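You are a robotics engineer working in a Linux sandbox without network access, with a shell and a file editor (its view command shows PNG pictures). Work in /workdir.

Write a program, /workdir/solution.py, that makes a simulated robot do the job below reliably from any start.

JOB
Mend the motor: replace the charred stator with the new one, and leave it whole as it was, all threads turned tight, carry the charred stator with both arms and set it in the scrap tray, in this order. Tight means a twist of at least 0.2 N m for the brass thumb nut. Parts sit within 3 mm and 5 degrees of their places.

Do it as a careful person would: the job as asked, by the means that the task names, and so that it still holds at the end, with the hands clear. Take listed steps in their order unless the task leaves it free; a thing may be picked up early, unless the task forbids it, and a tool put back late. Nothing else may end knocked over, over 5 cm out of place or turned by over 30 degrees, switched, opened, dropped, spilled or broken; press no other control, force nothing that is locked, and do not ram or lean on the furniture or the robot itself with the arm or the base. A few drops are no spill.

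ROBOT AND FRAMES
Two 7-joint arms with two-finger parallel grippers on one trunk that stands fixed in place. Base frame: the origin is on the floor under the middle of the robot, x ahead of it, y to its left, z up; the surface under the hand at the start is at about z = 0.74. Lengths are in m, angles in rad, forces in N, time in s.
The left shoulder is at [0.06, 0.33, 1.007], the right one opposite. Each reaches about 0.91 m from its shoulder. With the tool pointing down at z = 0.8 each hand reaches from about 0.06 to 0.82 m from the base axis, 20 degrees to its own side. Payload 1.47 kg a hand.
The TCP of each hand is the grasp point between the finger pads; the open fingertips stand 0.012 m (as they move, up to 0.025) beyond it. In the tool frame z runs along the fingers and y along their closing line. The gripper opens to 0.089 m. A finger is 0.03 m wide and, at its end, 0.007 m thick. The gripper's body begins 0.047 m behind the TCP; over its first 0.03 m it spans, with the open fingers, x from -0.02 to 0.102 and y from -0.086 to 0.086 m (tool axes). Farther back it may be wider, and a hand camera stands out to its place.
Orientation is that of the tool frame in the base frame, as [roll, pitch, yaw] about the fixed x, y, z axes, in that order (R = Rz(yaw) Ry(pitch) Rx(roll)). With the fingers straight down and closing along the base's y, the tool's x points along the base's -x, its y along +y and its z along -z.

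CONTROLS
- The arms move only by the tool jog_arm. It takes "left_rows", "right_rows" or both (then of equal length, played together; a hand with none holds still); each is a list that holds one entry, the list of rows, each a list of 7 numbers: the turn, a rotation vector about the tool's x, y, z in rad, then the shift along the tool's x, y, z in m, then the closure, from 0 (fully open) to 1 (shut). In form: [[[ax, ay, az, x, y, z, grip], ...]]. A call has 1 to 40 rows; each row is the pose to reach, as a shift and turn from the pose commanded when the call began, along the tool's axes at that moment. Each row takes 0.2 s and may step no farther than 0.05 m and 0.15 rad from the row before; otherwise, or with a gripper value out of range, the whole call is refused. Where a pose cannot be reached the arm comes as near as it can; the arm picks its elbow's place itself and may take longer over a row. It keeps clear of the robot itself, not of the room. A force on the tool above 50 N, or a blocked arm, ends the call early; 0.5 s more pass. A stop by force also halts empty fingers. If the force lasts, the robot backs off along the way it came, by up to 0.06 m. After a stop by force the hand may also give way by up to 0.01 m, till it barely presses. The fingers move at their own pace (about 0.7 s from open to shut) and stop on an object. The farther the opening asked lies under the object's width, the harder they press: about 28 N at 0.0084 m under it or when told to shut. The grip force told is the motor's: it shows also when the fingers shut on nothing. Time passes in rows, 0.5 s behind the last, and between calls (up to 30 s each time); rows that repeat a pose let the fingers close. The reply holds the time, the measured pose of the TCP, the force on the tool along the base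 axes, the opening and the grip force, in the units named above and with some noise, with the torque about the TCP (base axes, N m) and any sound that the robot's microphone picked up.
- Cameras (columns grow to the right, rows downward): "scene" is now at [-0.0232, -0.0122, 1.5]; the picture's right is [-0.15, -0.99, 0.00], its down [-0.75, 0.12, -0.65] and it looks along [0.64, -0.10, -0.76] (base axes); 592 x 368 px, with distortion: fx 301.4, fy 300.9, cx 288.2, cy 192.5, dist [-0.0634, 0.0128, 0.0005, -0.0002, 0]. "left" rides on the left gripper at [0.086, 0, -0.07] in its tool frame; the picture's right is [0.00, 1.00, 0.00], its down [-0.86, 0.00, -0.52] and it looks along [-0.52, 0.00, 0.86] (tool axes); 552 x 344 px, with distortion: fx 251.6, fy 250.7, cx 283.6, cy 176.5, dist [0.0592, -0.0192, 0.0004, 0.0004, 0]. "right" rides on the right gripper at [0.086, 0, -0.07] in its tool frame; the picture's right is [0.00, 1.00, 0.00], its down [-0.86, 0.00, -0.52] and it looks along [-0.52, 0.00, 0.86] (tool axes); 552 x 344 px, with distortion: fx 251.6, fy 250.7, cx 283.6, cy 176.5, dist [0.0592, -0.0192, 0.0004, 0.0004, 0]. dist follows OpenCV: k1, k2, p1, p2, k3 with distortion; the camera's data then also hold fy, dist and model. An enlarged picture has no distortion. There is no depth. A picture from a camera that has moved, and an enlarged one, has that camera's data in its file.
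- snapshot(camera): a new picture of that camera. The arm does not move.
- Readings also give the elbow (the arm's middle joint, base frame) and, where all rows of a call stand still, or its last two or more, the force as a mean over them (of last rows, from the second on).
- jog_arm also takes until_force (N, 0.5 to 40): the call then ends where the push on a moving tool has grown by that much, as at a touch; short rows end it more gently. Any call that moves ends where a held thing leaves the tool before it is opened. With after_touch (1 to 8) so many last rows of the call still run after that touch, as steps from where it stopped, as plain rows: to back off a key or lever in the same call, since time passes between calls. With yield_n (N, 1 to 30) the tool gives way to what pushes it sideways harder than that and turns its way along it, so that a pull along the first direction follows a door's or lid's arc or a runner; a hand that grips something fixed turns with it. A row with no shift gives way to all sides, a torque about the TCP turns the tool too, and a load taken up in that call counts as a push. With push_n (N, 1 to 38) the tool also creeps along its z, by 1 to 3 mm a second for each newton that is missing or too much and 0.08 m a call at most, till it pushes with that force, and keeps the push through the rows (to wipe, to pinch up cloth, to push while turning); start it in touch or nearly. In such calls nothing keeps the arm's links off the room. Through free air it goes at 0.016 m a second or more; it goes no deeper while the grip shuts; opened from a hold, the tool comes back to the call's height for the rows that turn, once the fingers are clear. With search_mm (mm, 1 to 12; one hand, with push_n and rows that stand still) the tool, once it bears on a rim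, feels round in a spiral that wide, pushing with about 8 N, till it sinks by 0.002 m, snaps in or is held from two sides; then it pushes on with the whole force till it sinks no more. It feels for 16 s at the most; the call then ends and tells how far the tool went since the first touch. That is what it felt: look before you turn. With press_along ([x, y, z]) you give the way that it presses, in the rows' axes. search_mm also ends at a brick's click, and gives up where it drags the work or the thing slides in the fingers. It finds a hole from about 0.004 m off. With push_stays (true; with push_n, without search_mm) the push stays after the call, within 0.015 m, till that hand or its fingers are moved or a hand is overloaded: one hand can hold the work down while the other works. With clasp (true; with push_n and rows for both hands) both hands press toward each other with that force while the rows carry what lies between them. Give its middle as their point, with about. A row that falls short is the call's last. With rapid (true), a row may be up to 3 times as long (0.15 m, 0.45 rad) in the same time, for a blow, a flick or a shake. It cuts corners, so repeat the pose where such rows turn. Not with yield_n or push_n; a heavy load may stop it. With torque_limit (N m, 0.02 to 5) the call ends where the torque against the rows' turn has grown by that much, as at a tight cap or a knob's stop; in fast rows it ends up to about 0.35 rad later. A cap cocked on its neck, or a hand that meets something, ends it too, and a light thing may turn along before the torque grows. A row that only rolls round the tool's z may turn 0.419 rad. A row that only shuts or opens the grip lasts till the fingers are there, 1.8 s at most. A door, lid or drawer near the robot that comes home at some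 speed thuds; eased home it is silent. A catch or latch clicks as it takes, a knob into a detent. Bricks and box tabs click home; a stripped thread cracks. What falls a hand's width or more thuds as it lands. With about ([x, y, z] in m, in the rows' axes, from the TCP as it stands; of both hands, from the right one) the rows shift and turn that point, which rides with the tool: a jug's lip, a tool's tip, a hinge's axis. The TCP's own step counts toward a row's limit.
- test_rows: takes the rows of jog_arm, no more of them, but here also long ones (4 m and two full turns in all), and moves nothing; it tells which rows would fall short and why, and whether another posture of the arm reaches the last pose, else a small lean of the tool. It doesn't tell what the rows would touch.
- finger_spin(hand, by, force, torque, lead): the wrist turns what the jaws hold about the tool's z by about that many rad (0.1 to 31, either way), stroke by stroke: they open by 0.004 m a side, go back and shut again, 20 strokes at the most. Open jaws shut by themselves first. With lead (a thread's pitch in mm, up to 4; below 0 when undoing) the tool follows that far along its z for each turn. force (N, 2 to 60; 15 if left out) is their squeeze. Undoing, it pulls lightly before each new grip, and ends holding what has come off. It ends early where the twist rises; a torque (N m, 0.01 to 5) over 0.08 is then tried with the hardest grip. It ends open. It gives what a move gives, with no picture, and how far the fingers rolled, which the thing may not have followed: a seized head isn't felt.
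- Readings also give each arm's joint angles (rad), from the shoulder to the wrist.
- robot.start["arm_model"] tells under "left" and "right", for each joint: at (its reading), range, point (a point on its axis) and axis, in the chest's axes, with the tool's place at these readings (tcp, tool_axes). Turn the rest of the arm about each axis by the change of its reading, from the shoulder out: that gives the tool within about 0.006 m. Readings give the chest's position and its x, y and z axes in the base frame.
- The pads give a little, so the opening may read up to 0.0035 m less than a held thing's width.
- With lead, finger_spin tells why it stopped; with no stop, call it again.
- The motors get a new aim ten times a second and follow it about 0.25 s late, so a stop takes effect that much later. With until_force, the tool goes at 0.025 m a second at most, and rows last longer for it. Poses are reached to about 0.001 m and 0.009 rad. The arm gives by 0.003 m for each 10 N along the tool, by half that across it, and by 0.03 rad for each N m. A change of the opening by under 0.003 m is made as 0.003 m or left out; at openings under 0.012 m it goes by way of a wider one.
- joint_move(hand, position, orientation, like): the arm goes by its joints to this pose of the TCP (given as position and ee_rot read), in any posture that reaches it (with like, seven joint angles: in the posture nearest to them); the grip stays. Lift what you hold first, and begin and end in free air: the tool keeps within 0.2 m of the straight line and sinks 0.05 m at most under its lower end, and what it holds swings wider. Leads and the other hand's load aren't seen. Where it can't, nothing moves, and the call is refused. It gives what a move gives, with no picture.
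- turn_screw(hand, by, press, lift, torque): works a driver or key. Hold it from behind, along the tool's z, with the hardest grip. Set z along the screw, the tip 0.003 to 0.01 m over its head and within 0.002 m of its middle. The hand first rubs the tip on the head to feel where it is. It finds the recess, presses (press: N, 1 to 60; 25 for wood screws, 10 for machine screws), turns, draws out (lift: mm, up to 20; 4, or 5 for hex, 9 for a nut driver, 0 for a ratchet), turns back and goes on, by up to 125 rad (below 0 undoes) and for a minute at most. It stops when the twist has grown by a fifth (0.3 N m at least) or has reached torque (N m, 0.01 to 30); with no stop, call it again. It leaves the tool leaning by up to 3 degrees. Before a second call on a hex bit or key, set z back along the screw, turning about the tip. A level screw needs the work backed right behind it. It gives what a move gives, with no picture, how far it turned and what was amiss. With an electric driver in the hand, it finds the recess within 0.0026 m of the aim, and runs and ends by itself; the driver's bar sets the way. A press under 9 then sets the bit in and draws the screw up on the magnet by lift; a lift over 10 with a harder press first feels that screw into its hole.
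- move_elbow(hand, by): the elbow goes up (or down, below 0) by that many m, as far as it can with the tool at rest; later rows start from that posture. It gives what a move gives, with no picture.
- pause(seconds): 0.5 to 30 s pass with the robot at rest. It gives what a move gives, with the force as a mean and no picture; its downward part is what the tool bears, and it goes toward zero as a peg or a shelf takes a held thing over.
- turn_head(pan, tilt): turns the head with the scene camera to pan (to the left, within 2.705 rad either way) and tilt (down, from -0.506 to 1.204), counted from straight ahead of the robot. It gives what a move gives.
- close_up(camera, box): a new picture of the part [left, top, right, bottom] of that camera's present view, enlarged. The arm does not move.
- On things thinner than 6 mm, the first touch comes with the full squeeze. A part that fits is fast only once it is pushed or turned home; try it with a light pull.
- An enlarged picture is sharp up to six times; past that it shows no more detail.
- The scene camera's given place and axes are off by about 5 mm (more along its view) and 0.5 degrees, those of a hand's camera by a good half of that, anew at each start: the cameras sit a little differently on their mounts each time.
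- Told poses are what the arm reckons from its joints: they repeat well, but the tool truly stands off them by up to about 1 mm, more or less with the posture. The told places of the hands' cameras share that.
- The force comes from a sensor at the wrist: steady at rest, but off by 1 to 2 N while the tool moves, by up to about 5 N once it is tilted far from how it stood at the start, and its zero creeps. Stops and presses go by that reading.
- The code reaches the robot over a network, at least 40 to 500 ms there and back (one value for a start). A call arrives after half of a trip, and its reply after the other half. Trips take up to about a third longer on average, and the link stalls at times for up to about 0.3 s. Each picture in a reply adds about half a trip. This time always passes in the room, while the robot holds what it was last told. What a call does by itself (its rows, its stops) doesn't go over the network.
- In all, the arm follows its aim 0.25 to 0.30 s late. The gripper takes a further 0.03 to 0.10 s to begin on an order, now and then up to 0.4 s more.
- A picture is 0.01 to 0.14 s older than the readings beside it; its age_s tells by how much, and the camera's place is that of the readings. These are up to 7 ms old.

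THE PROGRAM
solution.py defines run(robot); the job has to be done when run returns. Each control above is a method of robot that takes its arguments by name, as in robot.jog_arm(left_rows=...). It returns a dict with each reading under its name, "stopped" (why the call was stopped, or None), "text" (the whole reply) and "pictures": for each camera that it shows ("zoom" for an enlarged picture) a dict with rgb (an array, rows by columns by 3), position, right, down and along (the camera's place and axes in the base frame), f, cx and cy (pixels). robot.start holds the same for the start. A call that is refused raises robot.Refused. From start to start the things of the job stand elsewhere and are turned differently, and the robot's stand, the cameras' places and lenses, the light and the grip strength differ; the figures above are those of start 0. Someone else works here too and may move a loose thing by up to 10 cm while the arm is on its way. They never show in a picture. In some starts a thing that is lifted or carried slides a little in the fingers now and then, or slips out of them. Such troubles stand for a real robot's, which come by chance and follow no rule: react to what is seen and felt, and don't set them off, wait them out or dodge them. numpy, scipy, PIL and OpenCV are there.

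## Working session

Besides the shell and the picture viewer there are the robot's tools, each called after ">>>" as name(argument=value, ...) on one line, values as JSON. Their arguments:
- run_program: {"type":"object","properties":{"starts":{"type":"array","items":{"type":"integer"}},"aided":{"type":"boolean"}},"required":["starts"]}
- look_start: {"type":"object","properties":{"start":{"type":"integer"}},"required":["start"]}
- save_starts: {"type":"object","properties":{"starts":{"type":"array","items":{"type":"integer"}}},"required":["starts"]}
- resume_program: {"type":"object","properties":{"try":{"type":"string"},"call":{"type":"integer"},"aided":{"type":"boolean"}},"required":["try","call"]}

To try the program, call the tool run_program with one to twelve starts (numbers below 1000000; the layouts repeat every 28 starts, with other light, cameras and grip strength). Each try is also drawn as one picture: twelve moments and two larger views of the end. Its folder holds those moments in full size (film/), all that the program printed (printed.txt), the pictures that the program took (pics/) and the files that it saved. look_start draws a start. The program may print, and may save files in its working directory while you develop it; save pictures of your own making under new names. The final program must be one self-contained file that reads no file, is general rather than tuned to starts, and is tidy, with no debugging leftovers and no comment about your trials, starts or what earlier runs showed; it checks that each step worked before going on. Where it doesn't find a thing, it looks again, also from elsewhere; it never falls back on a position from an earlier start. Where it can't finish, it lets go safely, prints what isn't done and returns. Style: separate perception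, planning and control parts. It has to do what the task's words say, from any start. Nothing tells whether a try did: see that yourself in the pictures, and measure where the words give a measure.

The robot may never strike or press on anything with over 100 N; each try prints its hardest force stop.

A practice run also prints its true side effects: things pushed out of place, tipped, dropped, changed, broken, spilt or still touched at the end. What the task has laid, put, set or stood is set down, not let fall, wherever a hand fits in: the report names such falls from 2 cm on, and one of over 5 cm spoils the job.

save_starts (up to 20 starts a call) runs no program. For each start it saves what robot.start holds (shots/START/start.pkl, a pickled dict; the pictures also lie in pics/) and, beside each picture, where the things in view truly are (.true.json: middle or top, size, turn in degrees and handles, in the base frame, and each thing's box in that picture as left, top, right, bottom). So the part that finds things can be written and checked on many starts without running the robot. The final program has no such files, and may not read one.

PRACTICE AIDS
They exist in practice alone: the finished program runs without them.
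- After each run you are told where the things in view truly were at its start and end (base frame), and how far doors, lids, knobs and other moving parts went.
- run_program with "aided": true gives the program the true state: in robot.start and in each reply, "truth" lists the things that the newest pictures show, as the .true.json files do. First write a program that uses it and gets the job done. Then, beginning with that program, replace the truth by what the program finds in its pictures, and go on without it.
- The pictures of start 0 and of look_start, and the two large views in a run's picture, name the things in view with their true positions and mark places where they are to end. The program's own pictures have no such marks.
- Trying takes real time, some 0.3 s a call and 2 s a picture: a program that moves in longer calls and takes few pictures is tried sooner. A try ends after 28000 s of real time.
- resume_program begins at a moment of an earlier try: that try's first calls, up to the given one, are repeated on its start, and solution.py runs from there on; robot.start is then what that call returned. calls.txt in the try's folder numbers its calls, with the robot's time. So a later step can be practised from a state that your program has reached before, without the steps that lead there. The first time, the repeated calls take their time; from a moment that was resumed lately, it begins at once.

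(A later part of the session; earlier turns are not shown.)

```bash
cd /workdir && ls && wc -l src/*.py && cat mk.sh
```

```text
__pycache__
dev
mk.sh
mont.py
pics
runs
shots
solution.py
src
src_ctx5
src_ctx6a
src_ctx7a
start0
summ.py
   116 src/00_head.py
   372 src/10_see.py
   544 src/20_plan.py
   461 src/30_control.py
   662 src/40_job.py
  2155 total
#!/bin/bash
cd /workdir; if [ "$1" = final ]; then cat src/*.py > solution.py; else cat src/*.py dev/hooks.py "$@" > solution.py; fi; python3 -m py_compile solution.py && python3 -m pyflakes solution.py 2>/dev/null | head; wc -l solution.py
```

```bash
cd /workdir && cat src/00_head.py && cat src/30_control.py
```

```text
"""Mend the fan motor: swap its charred stator for the new one and scrap the charred one.

The file has four parts: perception (pictures to places), planning (places to poses), control
(poses to robot calls) and the job, which runs the steps in their order and checks each one.
Lengths are in m, angles in rad, forces in N. Places are in the robot's base frame, and the place
of a round thing is the middle of its top.
"""
from contextlib import suppress
from dataclasses import dataclass, replace
from itertools import product

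import cv2
import numpy as np
from scipy.optimize import least_squares
from scipy.spatial.transform import Rotation

UP = np.array([0.0, 0.0, 1.0])
THIRD = 2 * np.pi / 3

# Sizes of the things. A name that ends in _Z is the height of a top above the floor.
TABLE_Z = 0.74
MOTOR_RADIUS, STUD_CIRCLE, DOME_RADIUS = 0.098, 0.088, 0.074
CORE_Z, RIM_Z, FLANGE_Z, DOME_Z, BEARING_Z, STUD_Z = 0.789, 0.793, 0.797, 0.8085, 0.810, 0.811
NUT_Z, HUB_Z, SHAFT_Z = 0.825, 0.829, 0.865
NUT_HEIGHT, BEARING_HEIGHT, COVER_HEIGHT, STATOR_HEIGHT = 0.028, 0.011, 0.036, 0.12
HEAD_RADIUS, HEAD_HEIGHT, STEM_RADIUS = 0.012, 0.012, 0.0065  # of a thumb nut
HEAD_OFFSET = (NUT_HEIGHT - HEAD_HEIGHT) / 2  # from the nut's middle to its head's
STATOR_RADIUS, STATOR_WEIGHT, COVER_WEIGHT = 0.076, 17.0, 3.2
PLATE_DEPTH = 0.076  # of a stator's upper end plate under the top of its shaft
STATOR_LEAN = 0.25  # of a stator that rests on its stub and its rim
BLOCK_RADIUS, BLOCK_Z, BLOCK_LIFT = 0.045, 0.77, 0.014
TRAY_HALF, TRAY_WALL, TRAY_RIM_Z, TRAY_FLOOR_Z = 0.11, 0.003, 0.775, 0.744
LEAD, THREAD_TURN = 0.001 / (2 * np.pi), 40.0  # rise per rad, and the turn from loose to seated
TIGHT = 0.2  # N m

# The parts go by these names, and the nuts by the numbers of their studs.
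HEIGHTS = {"bearing": BEARING_HEIGHT, "cover": COVER_HEIGHT, "charred": STATOR_HEIGHT, "new": STATOR_HEIGHT}
SMALL_PARTS = (0, 1, 2, "bearing")


class Trouble(Exception):
    """A step that could not be done."""


class Mishap(Trouble):
    """A step that went wrong, but is worth beginning again."""


def unit(angle):
    """The level unit vector with this bearing."""
    return np.array([np.cos(angle), np.sin(angle), 0.0])


def wrap(angle, period=2 * np.pi):
    return (angle + period / 2) % period - period / 2


def at_height(points, z):
    return np.asarray(points) * [1, 1, 0] + z * UP


def apart(a, b):
    """The level distance between points."""
    return np.linalg.norm((np.asarray(a) - b)[..., :2], axis=-1)


def direction(start, end):
    """The bearing of the way from start to end."""
    way = np.asarray(end) - start
    return np.arctan2(way[..., 1], way[..., 0])


def height_of(name):
    return HEIGHTS.get(name, NUT_HEIGHT)


def triad(centre, yaw, z):
    """The three places on the stud circle."""
    return [at_height(centre + STUD_CIRCLE * unit(yaw + k * THIRD), z) for k in range(3)]


@dataclass(frozen=True)
class Part:
    """A loose nut or bearing: the point under its middle on what it rests on, and the way from its
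    lower end to its upper end as it is meant to stand."""

    foot: np.ndarray
    axis: np.ndarray

    @property
    def upright(self):
        return self.axis[2] > 0.5

    @property
    def lying(self):
        return abs(self.axis[2]) < 0.5


@dataclass(frozen=True)
class Tray:
    """The square tray; its yaw lies within 45 degrees of straight ahead."""

    middle: np.ndarray
    yaw: float

    @property
    def axes(self):
        """The normals of its far wall and of its left wall."""
        return np.array([unit(self.yaw), unit(self.yaw + np.pi / 2)])

    def distance(self, points):
        beyond = np.abs((np.asarray(points) - self.middle) @ self.axes.T) - TRAY_HALF
        return np.linalg.norm(np.maximum(beyond, 0), axis=-1)

    def slid(self, legs):
        return Tray(self.middle + np.asarray(legs) @ self.axes, self.yaw)


# ------------------------------------------------------------------------------------------------
# Control
# ------------------------------------------------------------------------------------------------

class Slip(Mishap):
    """The fingers do not have the thing as they should have it."""


class Short(Mishap):
    """An arm did not get as far as it was told to go."""


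class Arm:
    """One arm: it turns poses into rows, and keeps count of the pose that was last commanded."""

    def __init__(self, rig, hand):
        self.rig, self.hand, self.width = rig, hand, OPEN
        self.mount, self.height_error = np.zeros(6), 0.0  # of its camera, and of the heights that it sees
        self.resting, axes = False, self.axes
        self.command = self.position, axes
        heading = bearing(hand, self.position) + SIDE[hand] * self.read("joint angles")[6]
        heading += wrap(np.arctan2(axes[0, 1], -axes[1, 1]) - heading)
        self.aim = Pose(self.position, heading, np.arcsin(axes[:, 2] @ unit(heading)))
        self.lens = rig.reply["pictures"][hand]
        self.lens_place = (self.lens["position"] - self.position) @ axes
        self.lens_axes = {name: self.lens[name] @ axes for name in ("right", "down", "along")}

    def read(self, name):
        return np.array(self.rig.reply[f"{self.hand}_{name}"], float)

    @property
    def position(self):
        return self.read("position")

    @property
    def axes(self):
        return Rotation.from_euler("xyz", self.read("ee_rot")).as_matrix()

    @property
    def force(self):
        return self.read("mean force" if f"{self.hand}_mean force" in self.rig.reply else "force")

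    def error(self, pose):
        """The shift and the turn from this pose to the measured one."""
        return self.position - pose.position, Rotation.from_matrix(self.axes @ pose.axes.T).as_rotvec()

    def misses(self, pose):
        shift, turn = self.error(pose)
        return np.linalg.norm(shift) > 0.008 or np.linalg.norm(turn) > 0.06

    def rows(self, path, lead):
        """The rows for a path, which is a list of poses with the opening at each. The way to the
        first pose is split into lead rows."""
        origin, axes = self.command
        rows, turn = [], np.zeros(3)
        for pose, width in path:
            short = Rotation.from_matrix(axes.T @ pose.axes).as_rotvec()
            long = short * (1 - 2 * np.pi / max(np.linalg.norm(short), 1e-6))
            turn = min((short, long), key=lambda option: np.linalg.norm(option - turn))
            rows.append([float(x) for x in (*turn, *((pose.position - origin) @ axes), 1 - width / OPEN)])
        return [[x * k / lead for x in rows[0][:6]] + rows[0][6:] for k in range(1, lead)] + rows

    def arrive(self, path, stopped):
        """Take note of where a call left the arm: at the path's end, or where it was stopped."""
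        poses = [self.aim] + [pose for pose, _ in path]
        self.aim, self.width = path[-1]
        if stopped:
            position, axes = self.position, self.axes
            passed = [a.blend(b, share) for a, b in zip(poses, poses[1:]) for share in np.linspace(0, 1, 11)]
            self.aim = min(passed, key=lambda pose: np.linalg.norm(pose.position - position)
                           + 0.02 * np.linalg.norm(pose.axes - axes))
            if "row's line" not in stopped:
                self.aim, self.command = Pose(position, *self.aim.angles), (position, axes)
                return
        self.command = self.aim.position, self.aim.axes

    def line(self, goal, step=0.04, width=None, start=None):
        start = start or self.aim
        count = int(np.ceil(max(np.linalg.norm(goal.position - start.position) / step,
                                np.abs(goal.angles - start.angles).sum() / 0.13, 1)))
        return [(start.blend(goal, k / count), self.width if width is None else width) for k in range(1, count + 1)]

    def high_way(self, goal):
        """The poses over this one and over the goal between which the hand clears all on the table."""
        height = min(max(self.aim.position[2], goal.position[2]), TRAVEL_Z)
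        if apart(self.aim.position, goal.position) > 0.1 or np.abs(goal.angles - self.aim.angles).max() > 0.2 \
                or height < TRAVEL_Z - 0.04:
            height = TRAVEL_Z
        return [pose.shifted(max(height - pose.position[2], 0) * UP) for pose in (self.aim, goal)]

    def route(self, goal, width=None, way=None):
        """A path to the goal along this way, or else along the high one."""
        way, path = way or self.high_way(goal), []
        for start, end in zip([self.aim] + way, way + [goal]):
            if np.any(start.position != end.position) or end is goal or np.any(start.angles != end.angles):
                path += self.line(end, 0.03, width, start)
        return [(within_reach(self.hand, pose), opening) for pose, opening in path]

    def go(self, goal, width=None, way=None):
        path = self.route(goal, width, way)
        self.rig.play({self: path + path[-1:]})

    def travel(self, goal, width=None, plain=False, way=None):
        """Go to a pose. If the arm falls short, or ends up twisted where it should be plain, it is
        straightened and goes again."""
        if self.resting:
            self.straighten()
        try:
            self.go(goal, width, way)
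            joints = self.read("joint angles")
            if not plain or (abs(joints[2]) < 1.6 and abs(joints[4]) < 2.2):
                return
        except Short:
            pass
        self.straighten()
        self.go(goal, width)

    def straighten(self):
        """Undo the twist that the arm's joints gather as they go. At this pose the upper arm stands
        upright, so the joints can turn against each other while the tool stays where it is."""
        robot, pose = self.rig.robot, Pose([0.53, 0.33 * SIDE[self.hand], 1.0], 0.0)
        self.resting = False
        with suppress(Short):
            self.go(pose)
        if self.misses(pose) or np.abs(self.read("joint angles")[::2]).max() > 0.7:
            robot.move_elbow(hand=self.hand, by=0.3)
            self.rig.reply = robot.joint_move(hand=self.hand, position=pose.position.tolist(),
                                              orientation=[np.pi, 0.0, 0.0], like=[0, 0, 0, 2.0, 0, 1.2, 0])
            self.aim, self.command = pose, (pose.position, pose.axes)

    def trim(self, shift, turn):
        """Count part of an error as an error of the command, which the next rows then make good."""
        self.command = (self.command[0] + 0.6 * np.clip(shift, -0.004, 0.004),
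                        Rotation.from_rotvec(0.6 * np.clip(turn, -0.02, 0.02)).as_matrix() @ self.command[1])

    def view(self, point=None, radius=None):
        """A new view of the hand's camera, enlarged round the point if one is given."""
        if point is not None:
            lens = dict(self.lens, position=self.position + self.axes @ self.lens_place,
                        **{name: self.axes @ axis for name, axis in self.lens_axes.items()})
            view, size = View(lens, self.mount), np.array(lens["rgb"].shape[1::-1])
            half = size / 2 * max(2 * radius / view.pixel_size(point) / size[1], 1 / 5)
            if half[1] < 0.4 * size[1]:
                middle = np.clip(view.project(point), half, size - half)
                box = [int(x) for x in (*(middle - half), *(middle + half))]
                return View(self.rig.robot.close_up(camera=self.hand, box=box)["pictures"]["zoom"], self.mount)
        return View(self.rig.picture(self.hand), self.mount)


class Rig:
    """The robot with its two arms."""

    def __init__(self, robot):
        self.robot, self.reply, self.astray = robot, robot.start, False
        self.arms = {hand: Arm(self, hand) for hand in SIDE}

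    def picture(self, camera):
        return self.robot.snapshot(camera=camera)["pictures"][camera]

    def play(self, paths, **options):
        """Play the arms' paths together; true if they ended at a touch that was asked for."""
        length = max(len(path) for path in paths.values())
        paths = {arm: path + path[-1:] * (length - len(path)) for arm, path in paths.items()}
        for first in range(0, length, 37):
            parts = {arm: path[first:first + 37] for arm, path in paths.items()}
            rows = {f"{arm.hand}_rows": [arm.rows(part, 4 if self.astray else 1)] for arm, part in parts.items()}
            self.reply = self.robot.jog_arm(**rows, **options)
            stopped = self.reply["stopped"]
            missed = any(arm.misses(part[-1][0]) for arm, part in parts.items())
            short = missed and "out of reach" in self.reply["text"]
            for arm, part in parts.items():
                arm.arrive(part, stopped or ("out of reach" if short else None))
            touched = bool(stopped) and "asked" in stopped
            self.astray = not touched and bool(stopped or short)
            if touched:
                return True
            if stopped:
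                raise (Slip if "left the tool" in stopped else Trouble)(stopped.split(";")[0])
            if short:
                raise Short("an arm does not reach its place")
        return False

    def stand(self, arms, rows=1):
        self.play({arm: [(arm.aim, arm.width)] * rows for arm in arms})

    def settle(self, arms):
        """Correct the commands till the free arms stand where they are meant to."""
        for _ in range(3):
            errors = {arm: arm.error(arm.aim) for arm in arms}
            if all(np.abs(shift).max() < 0.0004 and np.abs(turn).max() < 0.005 for shift, turn in errors.values()):
                return
            for arm in arms:
                arm.trim(*errors[arm])
            self.stand(arms)
        if any(arm.misses(arm.aim) for arm in arms):
            raise Short("an arm does not come to its place")

    def withdraw(self, *hands):
        """Bring these hands to rest beside the trunk."""
        arms = [self.arms[hand] for hand in hands if not self.arms[hand].resting]
        goals = {arm: rest_pose(arm.hand, arm.aim.angles[0]) for arm in arms}
        try:
            if arms:
                self.play({arm: arm.route(goals[arm], OPEN) for arm in arms})
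        except Short:
            for arm in arms:
                arm.travel(goals[arm], OPEN)
        for arm in arms:
            arm.resting = True

    def handiest(self, point):
        """The hand to look at a point with; one that is out already is worth a longer reach."""
        return min(SIDE, key=lambda hand: apart(shoulder(hand), point) + 0.15 * self.arms[hand].resting)

    def use(self, hand):
        """This hand's arm, with the other one out of its way."""
        self.withdraw(other_hand(hand))
        return self.arms[hand]


class Hold:
    """A thing in one hand or in both. It is steered by its top and by its heading."""

    def __init__(self, rig, grip, top, heading):
        self.rig, self.top, self.heading = rig, np.array(top), heading
        self.pinches = {rig.arms[pinch.hand]: pinch for pinch in grip}
        self.origin, self.peak_z = (grip, self.top, heading), self.top[2]
        self.tare, self.weight, self.shut, self.taken = np.zeros(3), 0.0, False, False
        self.idle_moments = []  # what the sensor told while the fingers were open

    @property
    def hand(self):
        return next(iter(self.pinches)).hand

    @property
    def force(self):
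        return sum(arm.force for arm in self.pinches) - self.tare

    @property
    def moment(self):
        """The moment on the hands about the thing's upright axis."""
        arm = self.rig.arms[self.hand]
        return (arm.read("moment") + np.cross(arm.position - self.top, self.force))[2]

    def _width(self, arm):
        return 0.0 if self.shut else self.pinches[arm].opening

    def _follow(self, places, **options):
        """Move through places, each a top and a heading; true if a touch ended the move."""
        paths = {arm: [(pinch.pose(*place), self._width(arm)) for place in places]
                 for arm, pinch in self.pinches.items()}
        try:
            return self.rig.play(paths, **options)
        finally:
            self._take_note()

    def _take_note(self):
        arm, pinch = next(iter(self.pinches.items()))
        self.heading = arm.aim.angles[0] - pinch.turn
        self.top = np.mean([arm.aim.position - pinch.pose(np.zeros(3), self.heading).position
                            for arm, pinch in self.pinches.items()], 0)
        self.peak_z = max(self.peak_z, self.top[2])

    def move(self, top=None, heading=None, step=0.01, turn=0.135, **options):
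        top, heading = self.top if top is None else top, self.heading if heading is None else heading
        count = int(np.ceil(max(np.linalg.norm(top - self.top) / step, abs(heading - self.heading) / turn, 1)))
        places = zip(np.linspace(self.top, top, count + 1), np.linspace(self.heading, heading, count + 1))
        return self._follow(list(places)[1:], **options)

    def jaws(self, shut):
        self.shut = shut
        self._follow([(self.top, self.heading)])

    @property
    def error(self):
        """How far the thing stands from where it is meant to, by the arms' own reckoning."""
        return np.mean([arm.error(arm.aim)[0] for arm in self.pinches], 0)

    def trim(self):
        """Correct the commands for the next move; two hands on one thing get the same correction."""
        shift = self.error
        for arm in self.pinches:
            arm.trim(shift, arm.error(arm.aim)[1] if len(self.pinches) == 1 else np.zeros(3))

    @property
    def grips(self):
        """For each hand, whether its opening says that the thing is between the fingers."""
        return [self.shut and abs(arm.read("gripper_width") - pinch.width) < 0.0045
                for arm, pinch in self.pinches.items()]

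    def check(self):
        if not all(self.grips):
            raise Slip("the fingers have not got hold of it")

    def _approach(self):
        """Bring the open fingers to a little way before the thing; gives the poses at the thing."""
        poses = {arm: pinch.pose(self.top, self.heading) for arm, pinch in self.pinches.items()}
        for arm in sorted(poses, key=lambda a: a.aim.position[0], reverse=True):
            arm.travel(poses[arm].backed(0.06), self._width(arm), plain=True)
        self.rig.settle(list(poses))
        return poses

    def drag(self, goal):
        """Press the fingertips on the thing's top and draw it to the goal."""
        z = self.top[2]
        self._approach()
        self._take_note()
        if not self.lower(z + 0.008, 3.0, 0.004) and self.lower(z - 0.008, 5.0):
            self._follow([(self.top, self.heading)] * 5, push_n=6)
            self.move(at_height(goal, self.top[2]), step=0.004, push_n=6)

    def take(self):
        """Come in along the fingers, feeling for anything in the way, and shut them."""
        poses = self._approach()
        if self.rig.play({arm: arm.line(pose, 0.005) for arm, pose in poses.items()}, until_force=5):
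            if any(np.linalg.norm(arm.position - pose.position) > 0.004 for arm, pose in poses.items()):
                raise Slip("something is in the fingers' way")
        self.rig.settle(list(poses))
        self.rig.stand(poses, 3)
        self.tare = self.tare + self.force
        self.jaws(True)
        self.check()
        self.taken = True

    def release(self):
        """Open the fingers and draw them back along their own axis."""
        self.shut = False
        with suppress(Slip):
            self.rig.play({arm: [(arm.aim, self._width(arm))] * 2 for arm in self.pinches})
        self.rig.play({arm: arm.line(arm.aim.backed(0.06), 0.012, self._width(arm)) for arm in self.pinches})

    def weigh(self):
        self.rig.stand(self.pinches, 3)
        self.weight = -self.force[2]
        return self.weight

    def lift(self, z, weight=0.0):
        """Raise the thing straight up to this height; a heavy one is weighed as soon as it is off."""
        self.move(self.top + 0.012 * UP, step=0.002)
        if weight and not 0.8 * weight - 1 < self.weigh() < 1.2 * weight + 3:
            raise Slip("the hands do not bear its weight")
        self.move(at_height(self.top, z), step=0.006)
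        self.check()

    def carry(self, top, heading, grip=(), posts=None):
        """Bring the thing there. Two hands go up to that height and straight across; one hand goes
        low among the posts if they are given. With another grip the hand takes on that grip's lean."""
        self.pinches.update({self.rig.arms[pinch.hand]: pinch for pinch in grip})
        if len(self.pinches) > 1:
            if top[2] > self.top[2] + 0.001:
                self.move(at_height(self.top, top[2]), step=0.004)
            self.move(top, heading, step=0.012, turn=0.05)
            self.weigh()
        else:
            (arm, pinch), = self.pinches.items()
            goal = pinch.pose(top, heading)
            try:
                arm.travel(goal, plain=True, way=None if posts is None else low_way(arm.aim, goal, posts))
            finally:
                self._take_note()
        self.check()

    def lower(self, z, force=2.5, step=0.0012):
        """Go straight down toward this height; true if the thing touched before it got there. Two
        hands pass the load back and forth, so they go step by step and feel the sum of their forces."""
        if len(self.pinches) == 1:
            return self.move(at_height(self.top, z), step=step, until_force=force)
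        while self.top[2] > z + 0.0001:
            self.move(at_height(self.top, max(self.top[2] - max(step, 0.0015), z)))
            if self.weight + self.force[2] > 0.7 * force:
                return True
        return False

    def set_down(self, z, slack=0.022):
        """Lower the thing till it stands, which should be with its top near this height."""
        touched = self.lower(z + 0.012, 3.0, 0.004) or self.lower(z - 0.012, 3.0, 0.0015)
        if not touched or self.top[2] > z + slack:
            raise Slip("it does not stand where it should")

    def gauge(self, z):
        """Touch down beside the hole, where the thing stops with its top at this height, to learn
        how far it has slid down in the fingers."""
        middle = at_height(self.top, z + 0.007)
        self.move(self.top + 0.003 * unit(self.heading + np.pi / 2))
        if (self.lower(z + 0.004, 2.0, 0.002) or self.lower(z - 0.004, 2.0)) and self.top[2] > z + 0.0015:
            slid = self.top[2] - z
            self.pinches = {arm: replace(pinch, depth=pinch.depth - slid) for arm, pinch in self.pinches.items()}
            self._take_note()
        self._follow([(at_height(self.top, middle[2]), self.heading)] * 2 + [(middle, self.heading)])

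    def creep(self, z, force=2.5, stages=(0.004, 0.002, 0.0)):
        """Lower the thing to this height in stages, so that the arms' drag is made good on the way."""
        for stage in stages:
            if z + stage < self.top[2] - 0.0005:
                if self.lower(z + stage, force, 0.003):
                    return True
                self.trim()
        return False

    def feed(self, gate, shifts, force=2.5):
        """Lower the thing past the height at which it could catch. If it does, try it shifted: the
        way in which a chamfer pushed it if one did, else by the next of the shifts."""
        middle, places, free = self.top, [self.top + shift for shift in shifts[1:]], self.force
        for count in range(len(shifts) + 8):
            if not (self.creep(gate + 0.002, force, (0.0,) if count else (0.004, 0.002, 0.0))
                    or self.lower(gate - 0.0045, force)) or self.top[2] < gate - 0.0035:
                return
            side = at_height(self.force - free, 0.0)
            if np.linalg.norm(side) > 1.4:
                places.insert(0, self.top + 0.001 * side / np.linalg.norm(side))
            over, place = max(self.top[2], gate) + 0.004, places.pop(0) if places else middle
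            self._follow([(at_height(point, over), self.heading) for point in (self.top, place)])
            self.check()
            if place is middle:
                break
            free = self.force
        raise Slip("it does not go in")

    def stroke(self, heading, z, **options):
        """Turn a nut to this heading while following it to this height."""
        upright = not any(pinch.lean for pinch in self.pinches.values())
        return self.move(at_height(self.top, z), heading, turn=0.41 if upright or options.get("rapid") else 0.135,
                         **options)

    def regrip(self, pinch, heading, z):
        """Open, turn back to this heading and shut again in this pinch. The side force that the nut
        puts on the fingers tells where its axis is, and the hand gives way to it."""
        force = self.force
        self.jaws(False)
        self._give_way(force - self.force)
        self.idle_moments.append(self.moment)
        if pinch not in self.pinches.values() or abs(z - self.top[2]) > 0.001:
            self.pinches[self.rig.arms[pinch.hand]] = pinch
            self.move(at_height(self.top, z))
        self.stroke(heading, z)
        self.idle_moments.append(self.moment)
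        force = self.force
        self.jaws(True)
        self.check()
        self._give_way(self.force - force)

    def _give_way(self, force):
        self.top = self.top + 0.00012 * at_height(np.clip(force, -5, 5), 0.0)

    def comes_free(self):
        """Pull lightly; if the thing holds fast, go back."""
        top = self.top
        if not self.move(top + 0.0055 * UP, step=0.001, until_force=4):
            return True
        self.move(top)
        return False

    def twist(self, heading):
        """Turn on to this heading in small steps; gives the greatest twist that the nut took."""
        twists = []
        for angle in np.linspace(self.heading, heading, int(abs(heading - self.heading) / 0.055))[1:]:
            self.move(heading=angle)
            twists.append(self.moment - np.mean(self.idle_moments[-24:]))
        return np.convolve(twists, [0.5, 0.5], "valid").max()
```

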